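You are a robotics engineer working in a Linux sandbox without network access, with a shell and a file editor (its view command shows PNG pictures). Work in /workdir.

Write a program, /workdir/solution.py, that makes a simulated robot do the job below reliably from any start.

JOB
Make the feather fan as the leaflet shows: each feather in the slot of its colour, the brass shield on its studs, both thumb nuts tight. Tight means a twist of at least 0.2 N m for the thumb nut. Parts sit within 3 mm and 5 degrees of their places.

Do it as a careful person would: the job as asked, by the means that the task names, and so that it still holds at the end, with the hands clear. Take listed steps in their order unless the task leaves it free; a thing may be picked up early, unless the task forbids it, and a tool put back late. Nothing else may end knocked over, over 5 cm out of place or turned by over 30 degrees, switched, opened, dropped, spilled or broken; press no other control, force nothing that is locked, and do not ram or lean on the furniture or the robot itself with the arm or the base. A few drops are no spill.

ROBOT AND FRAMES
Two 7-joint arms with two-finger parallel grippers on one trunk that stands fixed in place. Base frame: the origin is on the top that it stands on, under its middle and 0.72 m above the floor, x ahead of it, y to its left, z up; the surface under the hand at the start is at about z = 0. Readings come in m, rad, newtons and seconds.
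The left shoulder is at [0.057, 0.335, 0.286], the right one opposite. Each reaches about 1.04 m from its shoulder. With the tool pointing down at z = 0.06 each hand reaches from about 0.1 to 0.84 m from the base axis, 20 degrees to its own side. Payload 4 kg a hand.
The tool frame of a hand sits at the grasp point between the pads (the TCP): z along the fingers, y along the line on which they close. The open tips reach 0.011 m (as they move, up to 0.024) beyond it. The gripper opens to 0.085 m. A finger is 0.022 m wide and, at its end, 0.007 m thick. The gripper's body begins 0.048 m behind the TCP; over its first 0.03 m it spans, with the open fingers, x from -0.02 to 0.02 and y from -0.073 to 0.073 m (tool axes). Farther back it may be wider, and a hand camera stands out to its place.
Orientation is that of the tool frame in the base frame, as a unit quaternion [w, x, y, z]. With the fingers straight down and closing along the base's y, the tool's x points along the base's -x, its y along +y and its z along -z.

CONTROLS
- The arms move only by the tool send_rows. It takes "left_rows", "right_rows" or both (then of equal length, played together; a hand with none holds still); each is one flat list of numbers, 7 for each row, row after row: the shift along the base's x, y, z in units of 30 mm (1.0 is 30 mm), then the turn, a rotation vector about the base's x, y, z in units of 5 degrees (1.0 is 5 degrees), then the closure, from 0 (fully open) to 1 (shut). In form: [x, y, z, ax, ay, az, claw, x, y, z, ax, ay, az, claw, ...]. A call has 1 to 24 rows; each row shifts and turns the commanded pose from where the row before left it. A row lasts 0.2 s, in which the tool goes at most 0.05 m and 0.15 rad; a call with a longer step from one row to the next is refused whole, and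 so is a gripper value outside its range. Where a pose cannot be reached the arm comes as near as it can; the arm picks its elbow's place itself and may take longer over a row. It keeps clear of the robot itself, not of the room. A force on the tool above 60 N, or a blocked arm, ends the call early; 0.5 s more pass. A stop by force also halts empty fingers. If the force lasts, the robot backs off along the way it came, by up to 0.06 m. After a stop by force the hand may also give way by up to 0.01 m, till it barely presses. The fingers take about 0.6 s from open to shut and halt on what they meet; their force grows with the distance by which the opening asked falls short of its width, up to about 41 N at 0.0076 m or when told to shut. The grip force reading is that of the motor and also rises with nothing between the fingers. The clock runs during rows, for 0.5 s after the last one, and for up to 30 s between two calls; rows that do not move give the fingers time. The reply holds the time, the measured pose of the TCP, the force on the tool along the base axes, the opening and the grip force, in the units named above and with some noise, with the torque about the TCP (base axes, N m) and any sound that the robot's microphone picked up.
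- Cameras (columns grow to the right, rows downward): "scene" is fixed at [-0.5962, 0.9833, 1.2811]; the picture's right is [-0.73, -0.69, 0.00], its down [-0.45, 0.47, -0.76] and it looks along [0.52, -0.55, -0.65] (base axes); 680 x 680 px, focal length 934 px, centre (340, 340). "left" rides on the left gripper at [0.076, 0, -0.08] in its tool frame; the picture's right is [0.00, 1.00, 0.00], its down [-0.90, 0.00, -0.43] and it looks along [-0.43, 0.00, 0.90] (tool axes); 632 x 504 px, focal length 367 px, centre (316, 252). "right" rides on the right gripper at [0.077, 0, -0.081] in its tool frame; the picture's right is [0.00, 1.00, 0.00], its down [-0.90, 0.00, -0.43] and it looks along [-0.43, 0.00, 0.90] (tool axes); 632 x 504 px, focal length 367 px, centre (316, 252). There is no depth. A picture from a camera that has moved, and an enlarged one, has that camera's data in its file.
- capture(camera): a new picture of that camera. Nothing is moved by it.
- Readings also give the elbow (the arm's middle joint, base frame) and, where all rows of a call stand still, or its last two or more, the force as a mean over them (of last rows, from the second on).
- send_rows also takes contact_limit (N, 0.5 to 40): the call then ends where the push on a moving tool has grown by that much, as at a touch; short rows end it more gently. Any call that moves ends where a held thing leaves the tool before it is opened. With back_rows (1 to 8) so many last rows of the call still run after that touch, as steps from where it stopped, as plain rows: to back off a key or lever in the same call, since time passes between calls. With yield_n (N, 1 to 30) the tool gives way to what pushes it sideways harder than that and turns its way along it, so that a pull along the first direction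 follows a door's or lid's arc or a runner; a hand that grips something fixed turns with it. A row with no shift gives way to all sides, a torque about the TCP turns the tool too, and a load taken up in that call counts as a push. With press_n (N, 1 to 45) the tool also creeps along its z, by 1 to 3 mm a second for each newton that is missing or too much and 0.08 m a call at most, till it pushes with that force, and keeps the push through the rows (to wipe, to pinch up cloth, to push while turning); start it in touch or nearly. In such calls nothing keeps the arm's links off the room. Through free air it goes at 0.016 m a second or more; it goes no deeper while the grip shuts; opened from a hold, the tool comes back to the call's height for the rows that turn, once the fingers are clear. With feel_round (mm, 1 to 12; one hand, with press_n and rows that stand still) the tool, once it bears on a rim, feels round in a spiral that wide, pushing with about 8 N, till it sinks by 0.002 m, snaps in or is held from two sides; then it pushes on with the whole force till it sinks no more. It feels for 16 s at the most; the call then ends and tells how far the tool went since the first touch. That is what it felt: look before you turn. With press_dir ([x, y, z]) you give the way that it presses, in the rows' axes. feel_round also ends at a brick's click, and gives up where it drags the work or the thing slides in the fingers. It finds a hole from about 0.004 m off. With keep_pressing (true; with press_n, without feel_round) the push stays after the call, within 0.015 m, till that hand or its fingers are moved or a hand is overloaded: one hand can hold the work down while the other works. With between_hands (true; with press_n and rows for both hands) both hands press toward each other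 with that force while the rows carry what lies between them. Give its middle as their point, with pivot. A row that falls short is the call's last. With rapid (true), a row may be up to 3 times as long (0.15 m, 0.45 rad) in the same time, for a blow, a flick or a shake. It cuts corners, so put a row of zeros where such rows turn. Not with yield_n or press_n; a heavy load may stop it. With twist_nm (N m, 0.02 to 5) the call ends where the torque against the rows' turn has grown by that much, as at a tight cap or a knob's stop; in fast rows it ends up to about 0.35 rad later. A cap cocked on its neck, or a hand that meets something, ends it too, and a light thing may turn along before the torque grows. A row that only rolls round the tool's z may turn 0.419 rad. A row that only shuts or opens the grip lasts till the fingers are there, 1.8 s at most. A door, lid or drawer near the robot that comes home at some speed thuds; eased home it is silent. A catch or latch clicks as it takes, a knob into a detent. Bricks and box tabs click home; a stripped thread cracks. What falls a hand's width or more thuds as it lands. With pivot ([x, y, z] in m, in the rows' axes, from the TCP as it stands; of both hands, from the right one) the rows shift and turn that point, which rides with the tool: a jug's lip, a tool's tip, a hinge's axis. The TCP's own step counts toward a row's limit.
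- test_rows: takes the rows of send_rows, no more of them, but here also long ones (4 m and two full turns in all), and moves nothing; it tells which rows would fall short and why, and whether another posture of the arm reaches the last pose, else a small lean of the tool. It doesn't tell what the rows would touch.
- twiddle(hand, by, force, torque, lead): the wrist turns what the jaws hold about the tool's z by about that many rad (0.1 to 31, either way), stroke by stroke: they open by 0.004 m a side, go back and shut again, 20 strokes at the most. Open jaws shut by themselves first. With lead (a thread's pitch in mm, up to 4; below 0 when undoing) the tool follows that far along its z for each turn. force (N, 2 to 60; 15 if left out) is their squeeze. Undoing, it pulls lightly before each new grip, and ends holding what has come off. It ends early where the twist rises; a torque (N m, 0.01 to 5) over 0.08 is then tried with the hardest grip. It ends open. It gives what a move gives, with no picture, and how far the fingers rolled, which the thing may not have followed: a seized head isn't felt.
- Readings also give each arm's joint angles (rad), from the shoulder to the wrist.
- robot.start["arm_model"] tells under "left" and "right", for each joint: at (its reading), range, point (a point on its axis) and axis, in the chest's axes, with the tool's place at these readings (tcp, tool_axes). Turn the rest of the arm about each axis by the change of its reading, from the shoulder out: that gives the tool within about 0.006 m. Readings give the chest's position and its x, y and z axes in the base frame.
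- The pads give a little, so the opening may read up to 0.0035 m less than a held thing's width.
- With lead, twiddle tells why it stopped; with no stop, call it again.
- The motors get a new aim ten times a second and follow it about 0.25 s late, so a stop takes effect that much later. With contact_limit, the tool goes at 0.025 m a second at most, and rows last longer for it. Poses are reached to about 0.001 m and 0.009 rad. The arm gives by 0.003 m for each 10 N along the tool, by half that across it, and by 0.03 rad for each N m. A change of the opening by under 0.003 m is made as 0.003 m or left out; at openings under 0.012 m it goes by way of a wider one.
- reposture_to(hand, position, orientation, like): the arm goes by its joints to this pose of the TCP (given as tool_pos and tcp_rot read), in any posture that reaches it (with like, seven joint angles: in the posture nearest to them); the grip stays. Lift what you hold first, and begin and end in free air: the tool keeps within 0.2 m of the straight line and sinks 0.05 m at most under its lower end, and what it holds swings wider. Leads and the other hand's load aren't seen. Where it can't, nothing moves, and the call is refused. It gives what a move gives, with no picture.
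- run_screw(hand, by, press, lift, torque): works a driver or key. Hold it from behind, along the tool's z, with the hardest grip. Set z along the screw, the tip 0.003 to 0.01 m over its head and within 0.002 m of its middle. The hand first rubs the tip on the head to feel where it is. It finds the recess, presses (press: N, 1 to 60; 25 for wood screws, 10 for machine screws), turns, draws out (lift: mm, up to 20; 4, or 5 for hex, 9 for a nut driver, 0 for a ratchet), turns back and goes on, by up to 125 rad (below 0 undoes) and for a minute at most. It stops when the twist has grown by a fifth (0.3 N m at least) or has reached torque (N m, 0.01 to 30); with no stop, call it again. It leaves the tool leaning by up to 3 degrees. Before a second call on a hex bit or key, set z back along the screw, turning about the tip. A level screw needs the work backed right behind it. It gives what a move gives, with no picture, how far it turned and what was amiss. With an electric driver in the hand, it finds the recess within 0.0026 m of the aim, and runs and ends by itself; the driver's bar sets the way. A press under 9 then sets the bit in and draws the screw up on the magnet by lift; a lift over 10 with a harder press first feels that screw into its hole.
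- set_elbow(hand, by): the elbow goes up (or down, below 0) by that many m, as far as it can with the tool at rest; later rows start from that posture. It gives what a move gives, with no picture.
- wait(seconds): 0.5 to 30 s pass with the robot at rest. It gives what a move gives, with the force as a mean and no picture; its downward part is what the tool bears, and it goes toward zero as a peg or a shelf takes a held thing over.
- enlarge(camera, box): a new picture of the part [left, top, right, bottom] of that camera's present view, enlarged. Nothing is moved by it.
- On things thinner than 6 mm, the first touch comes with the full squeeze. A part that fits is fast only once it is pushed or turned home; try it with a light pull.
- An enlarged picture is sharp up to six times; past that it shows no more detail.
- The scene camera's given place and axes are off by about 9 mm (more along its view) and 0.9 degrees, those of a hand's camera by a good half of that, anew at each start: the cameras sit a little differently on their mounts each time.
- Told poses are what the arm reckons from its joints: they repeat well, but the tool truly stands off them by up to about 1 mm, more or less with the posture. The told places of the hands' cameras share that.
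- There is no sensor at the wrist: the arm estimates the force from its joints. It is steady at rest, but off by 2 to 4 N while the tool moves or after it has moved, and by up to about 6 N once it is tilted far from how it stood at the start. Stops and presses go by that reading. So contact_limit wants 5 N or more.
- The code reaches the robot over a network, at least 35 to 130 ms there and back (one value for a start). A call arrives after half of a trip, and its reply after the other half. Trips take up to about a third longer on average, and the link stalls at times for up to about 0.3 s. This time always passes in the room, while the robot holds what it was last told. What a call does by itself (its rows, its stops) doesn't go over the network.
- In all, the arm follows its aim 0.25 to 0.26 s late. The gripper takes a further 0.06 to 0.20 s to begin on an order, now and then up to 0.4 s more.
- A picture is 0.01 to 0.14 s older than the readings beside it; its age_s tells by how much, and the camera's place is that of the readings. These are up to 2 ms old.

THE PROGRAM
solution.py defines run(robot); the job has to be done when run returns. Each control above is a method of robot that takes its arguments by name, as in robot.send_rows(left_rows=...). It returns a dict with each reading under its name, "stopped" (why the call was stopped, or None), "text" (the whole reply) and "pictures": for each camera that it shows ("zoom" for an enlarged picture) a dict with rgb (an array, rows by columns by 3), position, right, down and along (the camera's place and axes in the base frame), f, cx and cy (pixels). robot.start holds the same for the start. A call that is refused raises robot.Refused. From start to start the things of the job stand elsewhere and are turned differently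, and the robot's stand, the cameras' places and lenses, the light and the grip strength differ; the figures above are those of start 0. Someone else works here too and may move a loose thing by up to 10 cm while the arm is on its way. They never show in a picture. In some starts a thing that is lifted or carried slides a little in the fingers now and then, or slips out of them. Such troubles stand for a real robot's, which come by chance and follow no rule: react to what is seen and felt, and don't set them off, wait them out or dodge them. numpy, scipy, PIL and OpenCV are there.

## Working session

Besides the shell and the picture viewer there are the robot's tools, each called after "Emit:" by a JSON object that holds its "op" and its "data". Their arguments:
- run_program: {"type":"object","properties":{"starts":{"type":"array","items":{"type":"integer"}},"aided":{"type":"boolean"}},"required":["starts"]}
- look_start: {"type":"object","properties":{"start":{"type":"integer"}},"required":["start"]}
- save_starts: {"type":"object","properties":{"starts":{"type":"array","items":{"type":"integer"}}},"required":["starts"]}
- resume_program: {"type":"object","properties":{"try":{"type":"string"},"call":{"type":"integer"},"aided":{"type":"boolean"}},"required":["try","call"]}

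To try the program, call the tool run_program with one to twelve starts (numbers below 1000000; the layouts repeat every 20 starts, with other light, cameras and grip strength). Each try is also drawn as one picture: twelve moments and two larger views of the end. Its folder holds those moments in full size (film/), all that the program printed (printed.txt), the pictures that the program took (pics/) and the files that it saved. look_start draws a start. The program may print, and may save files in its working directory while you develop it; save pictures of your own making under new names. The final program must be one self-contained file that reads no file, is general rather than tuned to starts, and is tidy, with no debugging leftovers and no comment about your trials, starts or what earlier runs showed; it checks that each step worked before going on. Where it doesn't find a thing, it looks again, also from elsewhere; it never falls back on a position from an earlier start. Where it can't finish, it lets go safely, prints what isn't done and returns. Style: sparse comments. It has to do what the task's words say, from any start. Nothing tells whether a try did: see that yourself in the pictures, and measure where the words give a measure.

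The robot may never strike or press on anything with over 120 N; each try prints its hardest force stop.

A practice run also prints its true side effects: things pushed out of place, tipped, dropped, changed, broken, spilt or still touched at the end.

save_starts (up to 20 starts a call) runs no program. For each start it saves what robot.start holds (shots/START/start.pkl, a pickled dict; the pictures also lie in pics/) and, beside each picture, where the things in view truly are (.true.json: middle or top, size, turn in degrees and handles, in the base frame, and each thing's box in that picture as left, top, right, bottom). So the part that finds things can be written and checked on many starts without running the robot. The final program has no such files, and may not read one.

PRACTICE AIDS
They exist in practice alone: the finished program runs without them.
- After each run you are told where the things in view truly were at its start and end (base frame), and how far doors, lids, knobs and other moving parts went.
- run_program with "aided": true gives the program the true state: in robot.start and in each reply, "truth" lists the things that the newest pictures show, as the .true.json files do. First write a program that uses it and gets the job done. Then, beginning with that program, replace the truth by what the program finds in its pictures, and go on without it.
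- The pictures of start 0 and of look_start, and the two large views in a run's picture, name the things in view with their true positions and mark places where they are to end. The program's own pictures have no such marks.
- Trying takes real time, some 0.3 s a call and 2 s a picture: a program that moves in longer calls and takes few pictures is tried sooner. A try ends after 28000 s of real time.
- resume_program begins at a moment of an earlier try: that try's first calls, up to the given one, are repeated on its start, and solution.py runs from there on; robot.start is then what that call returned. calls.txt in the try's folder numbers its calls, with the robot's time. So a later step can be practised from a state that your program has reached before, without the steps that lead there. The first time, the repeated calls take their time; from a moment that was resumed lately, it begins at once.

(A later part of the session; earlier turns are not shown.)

```bash
cd /workdir/dev; cat v1.py v2.py j0.py
```

```text
# ---- seeing

BINS = 121
# hue, its tolerance, and the least saturation
PAINTS = dict(red=(3, 11, .4), brown=(26, 6, .5), brass=(42, 8, .35), yellow=(51, 9, .35), green=(128, 22, .3),
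              blue=(220, 20, .3), wood=(33, 8, .2))


def likeness(rgb, paint):
    hsv = cv2.cvtColor(np.float32(rgb).reshape(1, -1, 3), cv2.COLOR_RGB2HSV).reshape(rgb.shape)
    hue, saturation, value = np.moveaxis(hsv, -1, 0)
    if paint == 'dark':
        return np.clip(1.6 - 7 * value, 0, 1)
    if paint == 'shade':
        return 1 - value
    if paint in ('white', 'grey'):
        return np.clip(1.8 - 6 * saturation, 0, 1) * np.clip(6 * value - .6, 0, 1)
    middle, tolerance, least = PAINTS[paint]
    off = ((hue - middle + 180) % 360 - 180) / tolerance
    like = np.exp(-off ** 4) * np.clip(.5 + 4 * (saturation - least), 0, 1)
    if paint == 'brass':
        glare = np.clip(6 * value - 3.4, 0, 1) * np.clip(3 * value - 2.3 + 8 * (rgb[..., 1] - rgb[..., 2]), 0, 1)
        return np.maximum(like, glare)
    return like


def colour_cast(rgb):
    pixels = rgb[::4, ::4].reshape(-1, 3).astype(float)
    tint = np.log(pixels[(pixels.min(1) > 30) & (pixels.max(1) < 250)])
    tint -= tint.mean(1, keepdims=True)
    grey = np.zeros(3)
    for reach in (.3, .2, .12, .08, .06, .06):
        grey = np.median(tint[norm(tint - grey, axis=1) < reach], 0)
    return np.exp(grey)


class Solid:
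    """A convex piece of a part, or a flat mark on it that is seen from the side it faces."""

    def __init__(self, points, paint=None, facing=None):
        self.points, self.paint, self.facing = np.reshape(points, (-1, 3)), paint, facing
        self.planes = None if facing is not None else np.unique(ConvexHull(self.points).equations.round(7), axis=0)

    def hides(self, eye, points):
        height = self.planes[:, :3] @ eye + self.planes[:, 3] + .0002
        slope = (points - eye) @ self.planes[:, :3].T
        cross = -height / np.where(np.abs(slope) < 1e-12, 1e-12, slope)
        return np.where(slope < 0, cross, 0).max(1) < np.where(slope >= 0, cross, 1).min(1)


def lathe(*profile):
    return np.array([[r * np.cos(a), r * np.sin(a), z] for r, z in profile for a in np.arange(24) * np.pi / 12])


def ring(radius, z=0., n=8):
    return lathe((radius, z))[::24 // n]


def box(xs, ys, zs):
    return np.array(list(product(xs, ys, zs)))


def mark(T, points, paint):
    return Solid(apply(T, points), paint, T[:3, 2])


def facets(points, paint):
    """A convex solid as its flat faces, so that the creases between them count as edges."""
    return [Solid(points[np.abs(points @ plane[:3] + plane[3]) < 1e-6], paint, plane[:3]) for plane in Solid(points).planes]


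class Picture:
    def __init__(self, data, hand, mount, cast):
        self.hand = hand
        rgb = data['rgb'] / cast / 255
        # A burnt-out channel is brighter than it reads.
        rgb = np.where(data['rgb'] > 245, np.maximum(rgb, rgb[..., 1:2] * [1.08, 1, 1]), rgb)
        self.rgb = cv2.GaussianBlur(np.float32(rgb), None, .7)
        self.told = frame(Rot.from_matrix(np.c_[data['right'], data['down'], data['along']]).as_matrix(), data['position'])
        self.pose, self.f, self.centre = self.told @ mount, data['f'], np.array([data['cx'], data['cy']]) - .5
        self.clear = np.pad(np.ones(np.array(self.rgb.shape[:2]) - 6, np.uint8), 3)
        self.maps = {}

    def hide(self, solids, pose):
        for solid in solids:
            points = apply(pose, solid.points)
            if apply(inv(self.pose), points)[:, 2].min() > .005:
                cv2.fillConvexPoly(self.clear, cv2.convexHull(np.int32(self.project(points).round())), 0)
        self.maps = {}
        return self

    def map(self, paint):
        if paint not in self.maps:
            like = likeness(self.rgb, paint)
            if paint == 'white':
                value = self.rgb.mean(2)
                around = cv2.medianBlur(np.uint8(200 * value), 2 * int(self.f / 9) + 1) / 200
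                like = like * np.clip(4 * (value / (around + .02) - 1), 0, 1)
            self.maps[paint] = cv2.GaussianBlur(np.float32(like), None, 1.2) * self.clear
        return self.maps[paint]

    def pixels(self, points):
        u, v = np.moveaxis(self.project(points) + .5, -1, 0)
        return np.clip(v, 0, self.clear.shape[0] - 1).astype(int), np.clip(u, 0, self.clear.shape[1] - 1).astype(int)

    def project(self, points):
        local = (points - self.pose[:3, 3]) @ self.pose[:3, :3]
        return self.f * local[..., :2] / np.maximum(local[..., 2:], 1e-3) + self.centre

    def outline(self, solids, pose):
        """Points on the visible edges of the solids, their outward normals in the picture, and their solids."""
        eye, found = apply(inv(pose), self.pose[:3, 3]), []
        for index, solid in enumerate(solids):
            if solid.facing is None or unit(eye - solid.points.mean(0)) @ solid.facing > .15:
                pixels = self.project(apply(pose, solid.points))
                hull = cv2.convexHull(np.float32(pixels), returnPoints=False)[:, 0]
                hull = np.r_[hull, hull[0]]
                sides = np.diff(pixels[hull], axis=0)
                way = np.r_[0, np.cumsum(norm(sides, axis=1))]
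                n = int(np.clip(way[-1] / 7, 10, 80))
                stops = (np.arange(n) + .5) / n * way[-1]
                points = np.stack([np.interp(stops, way, axis) for axis in solid.points[hull].T], 1)
                normals = unit(sides[np.searchsorted(way, stops) - 1]) @ [[0, -1], [1, 0]]
                found.append(np.c_[points, normals, np.full(n, index)])
        found = np.vstack(found + [np.zeros((0, 6))])
        points = apply(pose, found[:, :3])
        seen = self.clear[self.pixels(points)] > 0
        for index, solid in enumerate(solids):
            if solid.facing is None:
                seen &= ~solid.hides(eye, found[:, :3]) | (found[:, 5] == index)
        return points[seen], found[seen, 3:5], found[seen, 5].astype(int)

    def edges(self, points, normals, reach, paints):
        """How much like the edge of a thing of that paint each place across the outline looks."""
        across = normals[:, None] * (reach[:, None] * np.linspace(-1, 1, BINS))[..., None]
        line = np.float32(self.project(points)[:, None] + across)
        along = np.float32(normals[:, None, ::-1] * [-1, 1])
        rgb = sum(cv2.remap(self.rgb, line + k * along, None, cv2.INTER_LINEAR, borderMode=cv2.BORDER_REPLICATE)
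                  for k in (-3, -1.5, 0, 1.5, 3)) / 5
        smooth = gaussian_filter1d(rgb, 3, axis=1, mode='nearest')
        step = 8 * norm(gaussian_filter1d(rgb, 3, axis=1, order=1, mode='nearest'), axis=2) / (smooth.mean(2) + .15)
        step /= step.max(1, keepdims=True) + .06
        inside = smooth[:, np.maximum(np.arange(BINS) - 9, 0)]
        for paint in set(paints) - {None}:
            step[paints == paint] *= .3 + .7 * likeness(inside[paints == paint], paint)
        return step


def align(pictures, solids, pose, spread, pivot=None, trust=.3):
    """Fits a part's outline to the pictures. spread tells how far it may be off, along and about the axes of
    the pivot, in mm and degrees. Gives its pose and how well its outline was seen, from 0 to 1."""
    pivot = pose if pivot is None else pivot
    spread = np.array(spread) * np.repeat([.001, np.pi / 180], 3)
    moved = lambda change: pivot @ nudge(change * spread) @ inv(pivot) @ pose
    paints, random = np.array([solid.paint for solid in solids]), np.random.default_rng(0)
    mean, scatter = np.zeros(6), np.eye(6)
    for _ in range(4):
        here, tables, slopes = moved(mean), [], []
        for picture in pictures:
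            points, normals, owner = picture.outline(solids, here)
            if len(points):
                steps = [picture.project(apply(moved(mean + d) @ inv(here), points)) for d in .01 * np.eye(6)]
                slope = ((np.array(steps) - picture.project(points)) * normals).sum(2).T * 100
                reach = np.maximum(3 * np.sqrt(((slope @ scatter) * slope).sum(1)), 9)
                tables.append(picture.edges(points, normals, reach, paints[owner]))
                slopes.append(slope / reach[:, None] * (BINS // 2))
        if not tables:
            return pose, 0.
        table, slope, origin = np.pad(np.vstack(tables), ((0, 0), (1, 1))), np.vstack(slopes), mean
        rows = np.arange(len(table))
        read = lambda change: table[rows, np.clip((change - origin) @ slope.T + BINS / 2 + 1, 0, BINS + 1).astype(int)]
        wide = scatter
        for n in (3000, 600, 400, 300, 300):
            trials = np.vstack([mean, random.multivariate_normal(mean, scatter, n)])
            score = trust * read(trials).sum(1) - (trials ** 2).sum(1) / 2
            best = trials[np.argsort(-score)[:30]]
            mean, scatter = best[:15].mean(0), 1.5 * np.cov(best.T) + .02 * scatter
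        scatter = 2 * scatter + .06 * wide
    return moved(mean), read(mean).sum() / (len(rows) + 8)


def best_of(fits):
    return max(fits, key=lambda fit: fit[1], default=(None, 0))


def share(pictures, points, paint):
    """How much of the paint the pictures show at each set of points."""
    pixels = [picture.pixels(points) for picture in pictures]
    shown = sum(picture.map(paint)[at].mean(-1) for picture, at in zip(pictures, pixels))
    return shown / np.maximum(sum(picture.clear[at].mean(-1) for picture, at in zip(pictures, pixels)), min(len(pictures), 1.5))


def rate(pictures, probes, poses):
    """probes: (points, paint, weight) with the paint that a part shows there, or for a weight below 0 does not."""
    scores = []
    for T in np.array_split(np.float32(poses), len(poses) // 20000 + 1):
        scores.append(sum(weight * share(pictures, points @ T[:, :3, :3].transpose(0, 2, 1) + T[:, None, :3, 3], paint)
                          for points, paint, weight in probes))
    return np.hstack(scores)


def spots(pictures, paint, size, area, heights, n, pitch):
    """The n points of a grid over the area (two corners) that show a patch of the paint, no larger than size."""
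    grid = np.stack(np.meshgrid(*[np.arange(a, b, pitch) for a, b in zip(*area)], heights), -1).reshape(-1, 1, 3)
    score = share(pictures, np.float32(grid), paint)
    grid, score = grid[score > .2], score[score > .2]
    return grid[np.argsort(share(pictures, np.float32(grid + ring(size)), paint) - score)[:n], 0]


def spread_out(places, turns, anchor):
    """Poses that have each of the turns and bring the anchor to each of the places."""
    poses = np.tile(np.array(turns), (len(places), 1, 1, 1))
    poses[..., :3, 3] = places[:, None] - poses[..., :3, :3] @ anchor
    return poses.reshape(-1, 4, 4)


def search(pictures, probes, poses, spread, n):
    """The n best places for a part, with their scores, starting from many poses."""
    random, found = np.random.default_rng(0), []
    spread, middle = np.array(spread) * np.repeat([.001, np.pi / 180], 3), probes[0][0].mean(0)
    ends = np.c_[probes[0][0][[0, -1]], np.ones(2)].T
    apart = lambda a, b: norm((a - b)[..., :3, :] @ ends, axis=-2).max(-1) > .015
    poses = poses[np.argsort(-rate(pictures, probes, poses))] if len(poses) else poses
    while len(poses) and len(found) < 2 * n + 4:
        best, poses = poses[0], poses[apart(poses, poses[0])]
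        for scale in .8 ** np.arange(8):
            change = random.normal(0, scale * spread, (200, 6)) * (np.arange(200) > 0)[:, None]
            trials = np.tile(np.eye(4), (200, 1, 1))
            trials[:, :3, :3] = Rot.from_rotvec(change[:, 3:]).as_matrix()
            trials[:, :3, 3] = change[:, :3] + middle - trials[:, :3, :3] @ middle
            scores = rate(pictures, probes, best @ trials)
            best = best @ trials[scores.argmax()]
        found.append((scores.max(), best))
    found.sort(key=lambda entry: -entry[0])
    return [(score, T) for i, (score, T) in enumerate(found) if all(apart(T, better) for _, better in found[:i])][:n]


def pin_down(pictures, probes, solids, starts, spread):
    """The best fit of a part's outline that is reached from any of several rough poses."""
    fits = []
    for start in starts:
        pose = search(pictures, probes, start[None], 1.5 * np.array(spread), 1)[0][1]
        for scale in (1, .5):
            pose, seen = align(pictures, solids, pose, scale * np.array(spread), pose @ shift(*probes[0][0].mean(0) / 2))
        fits.append((pose, seen))
    return best_of(fits)


# ---- how the parts look

def fingers(opening):
    return [Solid(box(*b)) for b in hand_boxes(opening)[:10] + [-.0007, .0007]]


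def vane_edge(colour, margin=0.):
    t, half = np.array([(0, 2.5), (.25, 10), (.4, 14), (.55, 16.2), (.67, 16.6), (.8, 15), (.9, 12), (.97, 8), (1, 3)]).T
    return np.array([[0, side * (h / 1000 + margin), z] for side in (-1, 1)
                     for h, z in zip(half, .028 + t * (LENGTH[colour] - .028))])


COLLAR_AXIS = np.linspace((0, 0, .007), (0, 0, .022), 3)


def feather_probes(colour):
    edge, outside, collar = vane_edge(colour), vane_edge(colour, .006), COLLAR_AXIS
    return [(np.vstack([collar[:1], edge[[1, 10, 2, 11, 3, 12, 4, 13, 6, 15]] * [1, .55, 1]]), colour, .6), (collar, colour, .4),
            (np.r_[outside[1:8:2], outside[10:17:2], [[0, 0, LENGTH[colour] + .007]]], colour, -.5),
            (np.r_[ring(.012, .012, 4), ring(.012, .03, 4)][1::2], colour, -.3), (-collar[:2], 'white', .2)]


DOTS = [mark(on_arch(x - .007, angle, .0752), lathe((.0032, 0)), colour) for x, row in ROWS for angle, colour in row.items()]
DOT_CENTRES = np.array([dot.points.mean(0) for dot in DOTS])
MOUTH = box((-.0032, .0032), (-.0042, .0042), [0])
ARCH_MARKS = DOTS + [mark(on_arch(x, angle), MOUTH, 'dark') for x, row in ROWS for angle in row]
FOOT_PROBES = [(np.array([m.points.mean(0) for m in ARCH_MARKS if m.paint == paint]), paint, weight)
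               for paint, weight in dict(green=.2, blue=.2, yellow=.2, red=.2, dark=.2).items()]
FOOT_PROBES += [(points + [.014, 0, 0], paint, -weight) for points, paint, weight in FOOT_PROBES]
HOLE_MARKS = 2 * [mark(np.eye(4), .94 * MOUTH, None)] + [mark(np.eye(4), box((-.0128, .0128), (-.06, .06), [0]), 'wood')]
RIM = np.vstack([np.linspace(MOUTH[a], MOUTH[b], 4, endpoint=False) for a, b in ((0, 1), (1, 3), (3, 2), (2, 0))])
HOLE_PROBES = [(np.vstack([.4 * RIM, .75 * RIM]), 'shade', 1), (np.vstack([1.2 * RIM, 1.45 * RIM]), 'shade', -1)]
RACK_PROBES = HOLE_PROBES + [(box((-.01, .01), (-.015, .015), [0]), 'wood', .3), (box((-.016, .016), [0], [0]), 'wood', -.3)]
FOOT_BULK = [Solid(box((-.067, .067), (-.122, .122), (BOARD, MARBLE))),
             Solid([on_arch(x, angle)[:3, 3] for x in (.008, .06) for angle in range(-70, 71, 10)])]
STUD_LOOK = [Solid(lathe((.003, 0), (.003, .015), (.0023, .016)) + stud, 'brass') for stud in STUDS]

TANG_FACES = facets(np.vstack([box((-.00253, .00253), (-.00353, .00353), (.0039 - TANG, .003)),
                               box((-.0011, .0011), (-.0019, .0019), [-TANG])]), 'grey')
COLLAR = {c: Solid(lathe((.004, .0025), (.006, .00465), (.006, .0255), (.0028, .03)), c) for c in LENGTH}
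VANE = {c: Solid(np.vstack([vane_edge(c) + side * .0004 * X for side in (-1, 1)]), c) for c in LENGTH}

SHIELD_LOOK = [Solid(box((-.0197, .032), (-.082, .082), (0, .0025)), 'brass'),
               Solid([[x, .0463 * np.cos(a), .0026 + .0463 * np.sin(a)] for x in (.029, .032)
                      for a in np.linspace(0, np.pi, 17)], 'brass'),
               Solid(lathe((.009, .009), (.009, .019), (.0063, .022)), 'brass')]
SHIELD_LOOK += [mark(shift(-.006, y, .0025), lathe((.0037, 0)), None) for y in STUDS[:, 1]]
SHIELD_PROBES = [(box((-.015, .005, .024), (-.077, -.04, .04, .077), [.0025]), 'brass', 1),
                 (box([-.026], (-.07, -.03, .03, .07), [0]), 'brass', -.3), (box([.039], (-.07, .07), [0]), 'brass', -.2),
                 (box((-.01, .02), (-.089, .089), [0]), 'brass', -.3), (box([-.006], STUDS[:, 1], [.002]), 'brass', -.2)]
NUT_LOOK = [Solid(lathe((.0123, 0), (.0128, -.001), (.0128, -.008), (.0123, -.009)), 'brass'),
            mark(np.eye(4), lathe((.0123, 0)), 'brass'), mark(np.eye(4), lathe((.0033, 0)), 'dark')]
NUT_PROBES = [(ring(.008), 'brass', .7), (np.zeros((1, 3)), 'dark', .3), (ring(.021, -.004), 'brass', -.6)]
YAWS = [turn(Z, a) for a in range(0, 360, 4)]


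def find_foot(pictures, area):
    blue = FOOT_PROBES[1][0][0]
    poses = spread_out(spots(pictures, 'blue', .008, area, [blue[2]], 600, .002), YAWS, blue)
    return search(pictures, FOOT_PROBES, poses, (1.5, 1.5, 1.5, 0, 0, 2), 1)


def find_hole(pictures, pose):
    poses = np.array([pose @ shift(x, y) for x, y in product(np.linspace(-.006, .006, 13), repeat=2)])
    return search(pictures, HOLE_PROBES, poses, (.5, .5, 0, 0, 0, 0), 1)[0][1]


def find_standing(pictures, area, colour):
    probes = [(np.linspace((0, 0, .008), (0, 0, .024), 3), colour, .7), (ring(.0095), 'wood', .3), (ring(.012, .02), colour, -.4)]
    poses = spread_out(spots(pictures, colour, .012, area, [RACK + .018], 3000, .002), [np.eye(4)], .018 * Z)
    return search(pictures, probes, poses, (1, 1, 0, 0, 0, 0), 4)


def find_feather(pictures, area, colour):
    turns = [yaw @ turn(Y, lean) @ turn(Z, roll) for yaw in YAWS[::2]
             for lean, roll in ((55, 0), (75, 0), (90, 0), (110, 0), (75, 90), (95, 90))]
    places = spots(pictures, colour, .025, area, BOARD + np.array([.003, .025, .05, .08]), 600, .005)
    poses = spread_out(places, turns, .65 * LENGTH[colour] * Z)
    return search(pictures, feather_probes(colour), poses[poses[:, 2, 3] > 0], (3, 3, 4, 3, 4, 10), 6)


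def find_shield(pictures, area):
    places = spots(pictures, 'brass', .04, area, BOARD + np.array([.0025, .0105, .025, .04]), 2000, .006)
    poses = spread_out(places, YAWS, np.array([0, .04, .0025]))
    leans = [np.eye(4), turn(X, 15), turn(X, -15), turn(Y, 22), turn(Y, -22)]
    fits = [pin_down(pictures, SHIELD_PROBES, SHIELD_LOOK, level(T, T[2, 3]) @ leans, (4, 4, 6, 4, 6, 3))
            for score, T in search(pictures, SHIELD_PROBES, poses, (3, 3, 2, 2, 2, 2), 2) if score > .5]
    pose, seen = best_of(fits)
    if seen < .37 or pose[2, 2] < .8:
        return []
    return [level(pose, pose[2, 3]) if pose[2, 2] > .996 else pose]


def find_nuts(pictures, area):
    places = spots(pictures, 'brass', .022, area, NUT_HEIGHT + np.array([0, BOARD, MARBLE]), 6000, .0025)
    found = search(pictures, NUT_PROBES, spread_out(places, [np.eye(4)], .008 * X), (1, 1, 1, 0, 0, 0), 4)
    fits = [align(pictures, NUT_LOOK, T, (2, 2, 2, 0, 0, 0)) for score, T in found if score > .42]
    return [pose for pose, seen in fits if seen > .28]


# berth: the room it is given when carried; retakes: grasps that serve once it has been laid at the origin
Part = namedtuple('Part', 'name shape width berth retakes look colour number find rest', defaults=[None] * 4)
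FEATHERS = {colour: Part(f'{colour} feather', feather_shape(colour), .0117, .022,
                         [turn(Z, yaw) @ shift(-.04, 0, .007) @ turn(Y, 90) @ low_grasp(0, 38) for yaw in (-8, 8)],
                         TANG_FACES + 2 * [COLLAR[colour]] + [VANE[colour]], colour) for colour in LENGTH}
SHIELD = Part('shield', SHIELD_SHAPE, .0177, .007, [shield_grasp(heading, 8) for heading in (-15, 15)],
              SHIELD_LOOK, None, 1, find_shield, shift(z=.001))
NUT = Part('thumb nut', NUT_SHAPE, .0254, .01, [shift(z=NUT_HEIGHT) @ nut_grasp(heading, 8) for heading in (-30, 30)],
           NUT_LOOK, None, 2, find_nuts, shift(z=NUT_HEIGHT + .001))


def viewpoint(target, heading, tilt, distance):
    return shift(*target) @ pointing(heading, tilt) @ frame(CAMERA[:3, :3]) @ shift(z=-distance) @ inv(CAMERA)


def around(point, reach):
    return point[:2] - reach, point[:2] + reach


class Cameras:
    """The hands' cameras; mount is how far each truly sits off its told place."""

    def __init__(self, rig):
        self.rig, self.mount, self.cast = rig, dict.fromkeys(HANDS, np.eye(4)), {}

    def take(self, hand, at, size, masks=10):
        robot, tool = self.rig.robot, self.rig.pose(hand)
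        lens = robot.start['pictures'][hand]
        whole, local = np.array(lens['rgb'].shape[1::-1]), apply(inv(tool @ CAMERA @ self.mount[hand]), at)
        half = whole / 2 * max(lens['f'] * size / abs(local[2]) / whole[0], 1 / 6)
        if half[0] < .45 * whole[0]:
            middle = np.clip(lens['f'] * local[:2] / local[2] + [lens['cx'], lens['cy']], half, whole - half)
            reply = robot.enlarge(camera=hand, box=np.r_[middle - half, middle + half].astype(int).tolist())
        else:
            reply = robot.capture(camera=hand)
        data, = reply['pictures'].values()
        if hand not in self.cast:
            self.cast[hand] = colour_cast(data['rgb'])
        return Picture(data, hand, self.mount[hand], self.cast[hand]).hide(fingers(self.rig.opening(hand))[:masks], tool)

    def calibrate(self, hand, sightings, foot):
        """Fits the camera's mount and the foot's place to pictures of the coloured dots from several sides."""
        moved = lambda v: foot @ nudge([*v[6:8], 0, 0, 0, v[8]])

        def errors(v):
            for picture, _ in sightings:
                picture.pose = picture.told @ nudge(v)
            off = [(picture.project(apply(moved(v), DOT_CENTRES)) - dots) / picture.f for picture, dots in sightings]
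            return np.r_[250 * np.ravel(off), 30 * v[:3], 20 * v[3:6]]

        best = least_squares(errors, np.zeros(9), x_scale=.01)
        if len(sightings) < 3 or best.fun.std() > .5:
            raise Mishap(f'the {hand} camera has no good views of the foot')
        self.mount[hand] = nudge(best.x)
        return moved(best.x)


# ---- the order of the moves

class Planner:
    """Finds which feather goes where next, with which hand and grasp. The feathers keep the way they face;
    one that no hand can carry straight to its slot rests in an empty rack hole and is taken anew."""

    def __init__(self, rig, fixed, parked):
        self.rig, self.parked, self.large = rig, parked, fixed[fixed[:, 3] > .02]
        self.fixed = np.vstack([fixed] + [rig.body(h, parked[h])[:6] for h in HANDS])
        self.gap, self.reach = cache(self.gap), cache(self.reach)

    def gap(self, socket, grasp, opening, other, colour):
        off, over, home, back = feather_path(socket.pose, feather_grasp(*grasp))
        if other is None:
            world = self.fixed
        elif other is socket:
            shape = FEATHERS[colour].shape
            return hand_gap(home, .0116, placed(socket.pose, shape[shape[:, 2] > .04]), BOARD)[0] + .001
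        elif norm(other.pose[:3, 3] - socket.pose[:3, 3]) > .25:
            return 1
        else:
            world = placed(other.feather_pose(), FEATHERS[colour].shape)
        return min(hand_gap([home, back, off], opening, world, BOARD).min(),
                   hand_gap([over, (over + home) / 2], .012, world, BOARD).min())

    def reach(self, socket, grasp, hand):
        world = np.vstack([self.large, self.rig.body(OTHER[hand], self.parked[OTHER[hand]])])
        return self.rig.postures(hand, feather_path(socket.pose, feather_grasp(*grasp)), world)[1].max(initial=0)

    def best_grasp(self, source, target, filled):
        others = [(None, None)] + [(s, c) for s, c in filled.items() if s is not source]
        best = np.inf, None
        for rank, grasp in enumerate(GRASPS):
            if rank * .01 > best[0]:
                break
            gap = self.gap(source, grasp, 0, source, filled[source])
            for socket, opening in ((source, GRASP_OPENING), (target, RELEASE_OPENING)):
                for other, colour in others:
                    if gap > -.002:
                        gap = min(gap, self.gap(socket, grasp, opening, other, colour))
            for hand in HANDS:
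                grade = min(1, (gap + .002) / .004)
                for socket in (source, target):
                    if grade > 0:
                        grade = min(grade, self.reach(socket, grasp, hand))
                if grade > 0:
                    best = min(best, (rank * .01 + 8 * (1 - grade) ** 2, (hand, grasp)))
        return best

    def spare(self, holes, row, colour):
        """The empty slot of that colour which can best be filled after the rest of its row."""
        stay = {hole: hole.holds for hole in holes if hole.holds and all(hole.holds != s.colour for s in row)}

        def cost(slot):
            filled = {s: s.colour for s in row if s is not slot} | stay
            return min(self.best_grasp(hole, slot, filled | {hole: colour})[0] for hole in holes if hole not in stay)

        return min((s for s in row if s.colour == colour and not s.holds), key=cost, default=None)

    def plan(self, holes, row, slots):
        order = count()
        heap, seen = [(0, 0, 0, {s: s.holds for s in holes + slots if s.holds}, [], ())], set()
        while heap:
            guess, _, cost, filled, moves, legs = heappop(heap)
            if len(legs) > 1:
                source, target = legs[:2]
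                extra, way = self.best_grasp(source, target, filled)
                if way:
                    filled = {target if s is source else s: colour for s, colour in filled.items()}
                    heappush(heap, (guess + extra, -next(order), cost + extra, filled, moves + [legs[:2] + way], legs[1:]))
            elif frozenset(filled.items()) not in seen:
                seen.add(frozenset(filled.items()))
                empty = [s for s in row if s not in filled]
                if not empty:
                    return moves
                for source, slot in product(holes, empty):
                    if filled.get(source) == slot.colour:
                        for legs in [(source, slot)] + [(source, rest, slot) for rest in holes if rest not in filled]:
                            paid = cost + len(legs) - 1
                            heappush(heap, (paid + 1.1 * len(empty), -next(order), paid, filled, moves, legs))
        raise Mishap('no way to bring the remaining feathers to their slots')
```

```bash
cd /workdir/dev; sed -n 1,340p j1.py
```

```text
# ---- the job

WORKPLACE = np.array([[.1, -.55], [.55, .55]])
OVERVIEWS = [(np.array([.33, y, 0]), .15) for y in (-.27, .27)]
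PARKING = {hand: shift(.34, .52 * SIDE[hand], .34) @ pointing(-90 * SIDE[hand], 25) for hand in HANDS}
TRIAL_OFFSETS = .001 * np.array([(0, 0), (1.8, 0), (-1.8, 0), (3.6, 0), (-3.6, 0), (0, 2), (0, -2)])


class Job:
    def __init__(self, robot):
        self.rig = Rig(robot)
        self.cameras = Cameras(self.rig)
        self.rows = [[Socket(on_arch(x, angle), colour, angle) for angle, colour in row.items()] for x, row in ROWS]
        self.slots, self.holes = sum(self.rows, []), []
        self.foot, self.surveyed = np.eye(4), False
        self.loose, self.fitted, self.tried = {SHIELD.name: [], NUT.name: []}, [], []
        self.hand = self.bound_for = self.started = self.last_place = None
        self.parked = {}
        for hand in HANDS:
            q, grade = self.rig.postures(hand, [PARKING[hand]], self.fixed())
            elbow = self.rig.arms[hand].forward(q)[1][:, 3, 2]
            self.parked[hand] = q[np.argmax(3 * grade + 2 * elbow - .1 * np.abs(q[:, [0, 2]]).sum(1))]

    # -- room to move

    def far(self):
        return max(s.pose[0, 3] for s in self.holes + self.slots) + .15 if self.surveyed else WORKPLACE[1, 0]

    def fixed(self):
        """All but the feathers. A ramp stands for whatever lies beyond the parts, a slab for what is not yet seen."""
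        far = self.far()
        ramp = [rod((far + .17 * t, -.6, .265 * t), (far + .17 * t, .6, .265 * t), .025, 36) for t in np.linspace(0, 1, 10)]
        if not self.surveyed:
            return np.vstack([MAST, slab((.2, far), WORKPLACE[:, 1], .19, .04)] + ramp)
        parts = [(self.foot, FOOT_SHAPE)] + [(hole.pose, RACK_SHAPE) for hole in self.holes]
        parts += [(T, part.shape) for part in (SHIELD, NUT) for T in self.loose[part.name]]
        parts += [(self.foot @ T, part.shape) for part, T in self.fitted]
        return np.vstack([MAST] + ramp + [placed(T, shape) for T, shape in parts])

    def standing(self):
        return [s for s in self.holes + self.slots if s.holds]

    def world(self):
        return np.vstack([self.fixed()] + [placed(s.feather_pose(), FEATHERS[s.holds].shape) for s in self.standing()])

    def grade(self, hand, path, opening, world, floor=BOARD):
        """1 if the hand can follow the path with room to spare, 0 if not at all."""
        bodies = {h: self.rig.body(h, self.parked[h]) for h in HANDS}
        near = np.vstack([world] + [body[:6] for body in bodies.values()])
        room = (hand_gap(path, opening, near, floor).min() + .002) / .004
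        if room <= 0:
            return 0
        large = np.vstack([world[world[:, 3] > .02], bodies[OTHER[hand]]])
        return min(room, self.rig.postures(hand, path, large)[1].max(initial=0))

    def park(self, hand):
        if norm(self.rig.pose(hand) - PARKING[hand]) > .05:
            self.rig.travel(hand, [PARKING[hand]], self.world())

    def go(self, hand, path, opening=None, then=None):
        self.park(OTHER[hand])
        self.hand = hand
        if opening is not None:
            self.rig.open(hand, opening)
        self.rig.travel(hand, path, self.world(), then)

    # -- looking

    def look(self, hand, at, size):
        picture = self.cameras.take(hand, at, size)
        for socket in self.standing():
            picture.hide([COLLAR[socket.holds], VANE[socket.holds]], socket.feather_pose())
        return picture

    def views(self, hand, places, size):
        for target, *view in places:
            try:
                self.go(hand, [viewpoint(target, *view)])
            except Mishap:
                continue
            yield self.look(hand, target, size)

    def look_over(self, centre, reach):
        """Pictures of the table round a point, from above and aslant."""
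        places = [(centre + side * reach * Y, 0, -22, .36) for side in (-1, 1)]
        places += [(centre, heading, 0, .38) for heading in (0, -60, 60, -120, 120)]
        return list(islice(self.views(HANDS[int(centre[1] < 0)], places, 1), 3))

    def searches(self):
        """Pictures from ever other places, beginning where the last part was handled."""
        first = [] if self.last_place is None else [(np.r_[np.clip(self.last_place[:2], *WORKPLACE), 0], .08)]
        for centre, reach in first + OVERVIEWS:
            pictures = self.look_over(centre, reach)
            if pictures:
                yield pictures, np.minimum(around(centre, .2 + reach), (self.far(), np.inf))

    def sight_dots(self, picture, area):
        fits = [align([picture], DOTS, T, (1.5, 1.5, 4, 1, 1, 1), T @ shift(*DOT_CENTRES.mean(0)))
                for score, T in find_foot([picture], area) if score > .4]
        return fits[0] if fits else (None, 0)

    def move_foot(self, pose):
        for slot in self.slots:
            slot.pose = pose @ inv(self.foot) @ slot.pose
        self.foot = pose

    def follow_foot(self):
        centre = self.foot[:3, 3]
        places = [(centre, *view, .36) for view in ((0, 0), (0, -22), (-45, 0), (45, 0))]
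        for picture in self.views(HANDS[int(centre[1] > 0)], places, .45):
            pose, seen = self.sight_dots(picture, around(centre, .2))
            if seen > .35:
                if norm(apply(pose, DOT_CENTRES) - apply(self.foot, DOT_CENTRES), axis=1).max() > .004:
                    change = level(pose, 0) @ inv(self.foot)
                    self.move_foot(level(pose, 0))
                    self.follow_board(change)
                return

    def follow_board(self, change):
        """Sees whether the board, with its racks and loose parts, has moved along with the foot."""
        pictures = [picture for overview in OVERVIEWS for picture in self.look_over(*overview)]
        probes = [(np.vstack([apply(hole.pose, points) for hole in self.holes]), *rest) for points, *rest in RACK_PROBES]
        change = search(pictures, probes, np.array([np.eye(4), change]), (1, 1, 0, 0, 0, .2), 1)[0][1]
        for hole in self.holes:
            hole.pose = change @ hole.pose
        self.loose = {name: [change @ T for T in poses] for name, poses in self.loose.items()}

    def survey(self):
        self.holes, self.loose = [], {SHIELD.name: [], NUT.name: []}
        pictures = [picture for centre, reach in OVERVIEWS for picture in self.look_over(centre, reach)]
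        foot, seen = best_of(self.sight_dots(picture, WORKPLACE) for picture in pictures)
        if seen < .3:
            raise Mishap('the foot is not in sight')
        self.move_foot(level(foot, 0))
        for hand in HANDS:
            top, sightings = apply(self.foot, DOT_CENTRES.mean(0)), []
            places = [(top, *view, .27) for view in ((0, -22), (0, 12), (-50, 0), (50, 0), (-90, 0), (90, 0))]
            for picture in self.views(hand, places, .22):
                pose, seen = self.sight_dots(picture, around(top, .08))
                if seen > .3:
                    sightings.append((picture, picture.project(apply(pose, DOT_CENTRES))))
                if len(sightings) == 4:
                    break
            self.move_foot(self.cameras.calibrate(hand, sightings, self.foot))
        for picture in pictures:
            picture.pose = picture.told @ self.cameras.mount[picture.hand]
        for colour, n in Counter(slot.colour for slot in self.slots).items():
            found = [T for score, T in find_standing(pictures, WORKPLACE, colour)[:n] if score > .65]
            self.holes += [Socket(T, holds=colour) for T in found]
            for picture, T in product(pictures, found):
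                picture.hide([VANE[colour]], T)
        if len(self.holes) < len(self.slots) / 2:
            raise Mishap('the racks are not in sight')
        places = np.array([hole.pose[:3, 3] for hole in self.holes])
        steps = places[np.argsort(norm(places[:, None] - places, axis=2))[:, 1]] - places
        across = np.median(steps * np.sign(steps @ self.foot[:3, 1])[:, None], 0)
        for hole in self.holes:
            hole.pose = hole.pose @ turn(Z, np.degrees(np.arctan2(-across[0], across[1])))
        for part in (SHIELD, NUT):
            self.seek(part, pictures, WORKPLACE)
        self.surveyed = True

    def refit(self, picture, look, spread):
        """Corrects where the hand's load sits between the fingers."""
        load, tool = self.rig.load[picture.hand], self.rig.pose(picture.hand)
        load.pose = inv(tool) @ align([picture], look, tool @ load.pose, spread, tool @ PADS)[0]

    def held(self, hand):
        return self.rig.pose(hand) @ self.rig.load[hand].pose

    # -- feathers

    def missing(self):
        return list((Counter(s.colour for s in self.slots) - Counter(s.holds for s in self.standing())).elements())

    def fill(self, row):
        """A fallen feather that cannot be got at waits until the others have left the racks."""
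        for _ in range(5):
            if not any(self.recover(colour) for colour in set(self.missing())):
                break
        planner, open_row = Planner(self.rig, self.fixed(), self.parked), list(row)
        for colour in self.missing():
            spare = planner.spare(self.holes, open_row, colour)
            open_row = [slot for slot in open_row if slot is not spare]
        for source, target, hand, grasp in planner.plan(self.holes, open_row, self.slots):
            self.transfer(source, target, hand, feather_grasp(*grasp))
        if not all(slot.holds for slot in row):
            raise Mishap(f'a {self.missing()[0]} feather lies out of reach')

    def transfer(self, source, target, hand, grasp):
        colour, (off, over, home, back) = source.holds, feather_path(source.pose, grasp)
        self.go(hand, [off, back, home, over], GRASP_OPENING, feather_path(target.pose, grasp))
        source.holds, self.bound_for = None, target
        if source.colour:
            pose = self.sight_seated(hand, colour, source.feather_pose())
        else:
            pose = self.sight_racked(hand, colour, source.pose)
            source.pose = level(pose, RACK)
        self.draw(hand, colour, pose, grasp)
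        self.deliver(hand, colour, target, grasp)

    def sight_racked(self, hand, colour, pose):
        picture = self.look(hand, apply(pose, .015 * Z), .09)
        pose, seen = align([picture], [COLLAR[colour]], pose, (3, 3, .5, 0, 0, 0))
        if seen < .1 or seen + share([picture], apply(pose, COLLAR_AXIS), colour) / 2 < .3:
            raise Mishap(f'the {colour} feather is not in its rack')
        return pose

    def sight_seated(self, hand, colour, pose):
        picture, look = self.look(hand, apply(pose, .015 * Z), .09), 2 * [COLLAR[colour]] + [VANE[colour]]
        pose, seen = align([picture], look, pose, (.6, .6, 4, 3, 1.5, 0), pose @ shift(z=-.005))
        if seen < .17:
            raise Mishap(f'the {colour} feather does not stand where it was put')
        return pose

    def draw(self, hand, colour, pose, grasp):
        rig, (off, _, home, back) = self.rig, feather_path(pose, grasp)
        rig.open(hand, GRASP_OPENING)
        rig.glide(hand, back, home, step=.01)
        rig.seize(hand, FEATHERS[colour], pose)
        try:
            rig.glide(hand, pose @ shift(z=.035) @ grasp, step=.008)
        except Mishap:
            rig.load[hand] = None
            rig.glide(hand, home, step=.003, contact_limit=6)
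            raise
        rig.glide(hand, off, step=.012)

    def deliver(self, hand, colour, socket, grasp):
        rig = self.rig
        self.go(hand, feather_path(socket.pose, grasp))
        for _ in range(3):
            try:
                seat = self.insert(hand, colour, socket)
            except Mishap:
                rig.move(hand, .05 * socket.pose[:3, 2])
                raise
            # The feather sags in its slot; a pad that it leant on would drag it up again.
            rest, across = Socket(seat, angle=socket.angle).feather_pose(), rig.pose(hand)[:3, 1]
            sag = np.clip(apply(rest - self.held(hand), .019 * Z) @ across, -.002, .002)
            clear = shift(*.7 * sag * across) @ rig.pose(hand)
            rig.open(hand, RELEASE_OPENING)
            rig.glide(hand, clear, clear @ shift(z=-.028), feather_path(seat, grasp)[0], step=.008)
            pose = self.sight_seated(hand, colour, rest)
            if (inv(seat) @ pose)[2, 3] < .002:
                socket.holds = colour
                return
            self.draw(hand, colour, pose, grasp)
        raise Mishap(f'the {colour} feather does not stay down')

    def insert(self, hand, colour, socket):
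        rig, load, seat = self.rig, self.rig.load[hand], socket.pose
        height = lambda: (inv(seat) @ self.held(hand))[2, 3]
        gripped, first_miss = self.sight_tang(hand, colour, load.pose), 0
        x, y, _ = seat[:3, :3].T @ rig.pose(hand)[:3, 2]
        ahead = unit(np.array([x, y, 0]))
        for far, aside in TRIAL_OFFSETS:
            offset = far * np.sign(first_miss) * ahead + aside * np.cross(Z, ahead)
            tool = lambda u: seat @ shift(*offset + u * Z) @ inv(load.pose)
            rig.glide(hand, tool(TANG + .006), step=.012)
            self.sight_tang(hand, colour, gripped)
            if socket.colour and hand_gap(feather_path(seat, inv(load.pose))[1:], .012, self.world(), BOARD).min() < -.0035:
                raise Mishap(f'the {colour} feather has turned too far in the fingers')
            seat = self.sight_socket(hand, colour, socket)
            rig.glide(hand, tool(TANG + .003))
            entered = rig.glide(hand, tool(TANG - .007), step=.0012, contact_limit=10)
            if entered:
                rig.glide(hand, tool(-.003), step=.003, contact_limit=9)
                if height() > .002:
                    self.rock(hand, seat)
                    rig.move(hand, -(height() + .003) * seat[:3, 2], step=.003, contact_limit=15)
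                if height() < .003:
                    return seat
            # A tip that touches early lies farther along the camera's line of sight than it seemed.
            first_miss = first_miss or TANG - .001 - height()
            rig.move(hand, (TANG + .005 - height()) * seat[:3, 2])
            if entered:
                gripped = self.sight_tang(hand, colour, gripped, (-.001, -.006))
        raise Mishap(f'the {colour} feather does not go in')

    def rock(self, hand, seat):
        """Frees a jammed tang by leaning to and fro about the slot's mouth under a light push."""
        tool, mouth = self.rig.pose(hand), shift(*seat[:3, 3])
        leans = [mouth @ turn(tool[:3, 1], angle) @ inv(mouth) @ tool for angle in (3.5, -3.5, 2, 0)]
        self.rig.glide(hand, *leans, step=.0007, press_n=9, press_dir=(-seat[:3, 2]).tolist())

    def sight_tang(self, hand, colour, gripped, slides=(.002, .007)):
        """Finds how the feather sits between the fingers; it may have slid and turned since it sat as gripped."""
        tool, look = self.rig.pose(hand), TANG_FACES + 2 * [COLLAR[colour]]
        picture = self.cameras.take(hand, apply(self.held(hand), -.003 * Z), .075, masks=2)
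        fit = lambda pose, spread=(1.2, 1, 1.2, 1.5, 2.5, 1.5): align([picture], look, pose, spread, tool @ PADS)
        slips = [fit(tool @ PADS @ turn(Y, lean) @ inv(PADS) @ gripped @ shift(z=-slide), (2, 1, 2, 2, 4, 2))
                 for lean, slide in product((-7, 0, 7, 14), slides)]
        (steady, seen), (slipped, better) = fit(tool @ gripped), fit(best_of(slips)[0])
        self.rig.load[hand].pose = inv(tool) @ (slipped if better > seen + .07 else steady)
        return self.rig.load[hand].pose

    def sight_socket(self, hand, colour, socket):
        picture = self.look(hand, socket.pose[:3, 3], .11)
        picture.hide(FEATHERS[colour].look, self.held(hand))
        if socket.colour:
            foot, seen = align([picture], ARCH_MARKS, self.foot, (1.3, 1.3, .6, 0, 0, 0))
            seat = foot @ inv(self.foot) @ socket.pose
        else:
            seat, seen = align([picture], HOLE_MARKS, find_hole([picture], socket.pose), (.6, .6, .5, 0, 0, 0))
        if seen < .15:
            raise Mishap('the slot is not where it was')
        return seat

    def recover(self, colour):
        """Finds a feather that is in none of the known places and brings it nearer to its slot, if it can."""
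        for pictures, area in self.searches():
            fit = lambda T: align(pictures, FEATHERS[colour].look, T, (3, 3, 3, 3, 3, 12), T @ shift(z=.03))
            empty = [s for s in self.holes + self.slots if not s.holds and s.colour in (None, colour)]
            for score, T in find_standing(pictures, area, colour) if len(self.holes) < len(self.slots) else ():
                if score > .6 and all(norm(T[:3, 3] - hole.pose[:3, 3]) > .03 for hole in self.holes):
                    empty.append(Socket(frame(self.holes[0].pose[:3, :3], T[:3, 3])))
            for socket in empty:
                if rate(pictures, feather_probes(colour), [socket.feather_pose()])[0] > .35:
                    pose, seen = fit(socket.feather_pose())
                    if seen > .2 and norm(apply(inv(socket.pose) @ pose, .015 * Z)[:2]) < .007:
                        self.adopt(socket, colour)
                        return True
            lying = []
            for hidden in ([], FOOT_BULK):
                found = find_feather([picture.hide(hidden, self.foot) for picture in pictures], area, colour)
                fits = [fit(T) for score, T in found if score > .5 and T[0, 3] < self.far() - .02]
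                lying += sorted(fits, key=lambda fit: -fit[1])[:2]
            for pose, seen in sorted(lying, key=lambda fit: -fit[1]):
                middle = apply(pose, .06 * Z)
                if seen > .15 and all(norm(middle - other) > .015 for other in self.tried):
                    self.tried.append(middle)
                    pose, seen = self.examine(colour, pose)
                    if seen > .285:
                        moved, self.tried = self.pick_up(colour, pose), []
                        return moved
        self.tried = []
        raise Mishap(f'a {colour} feather is not to be found')
```

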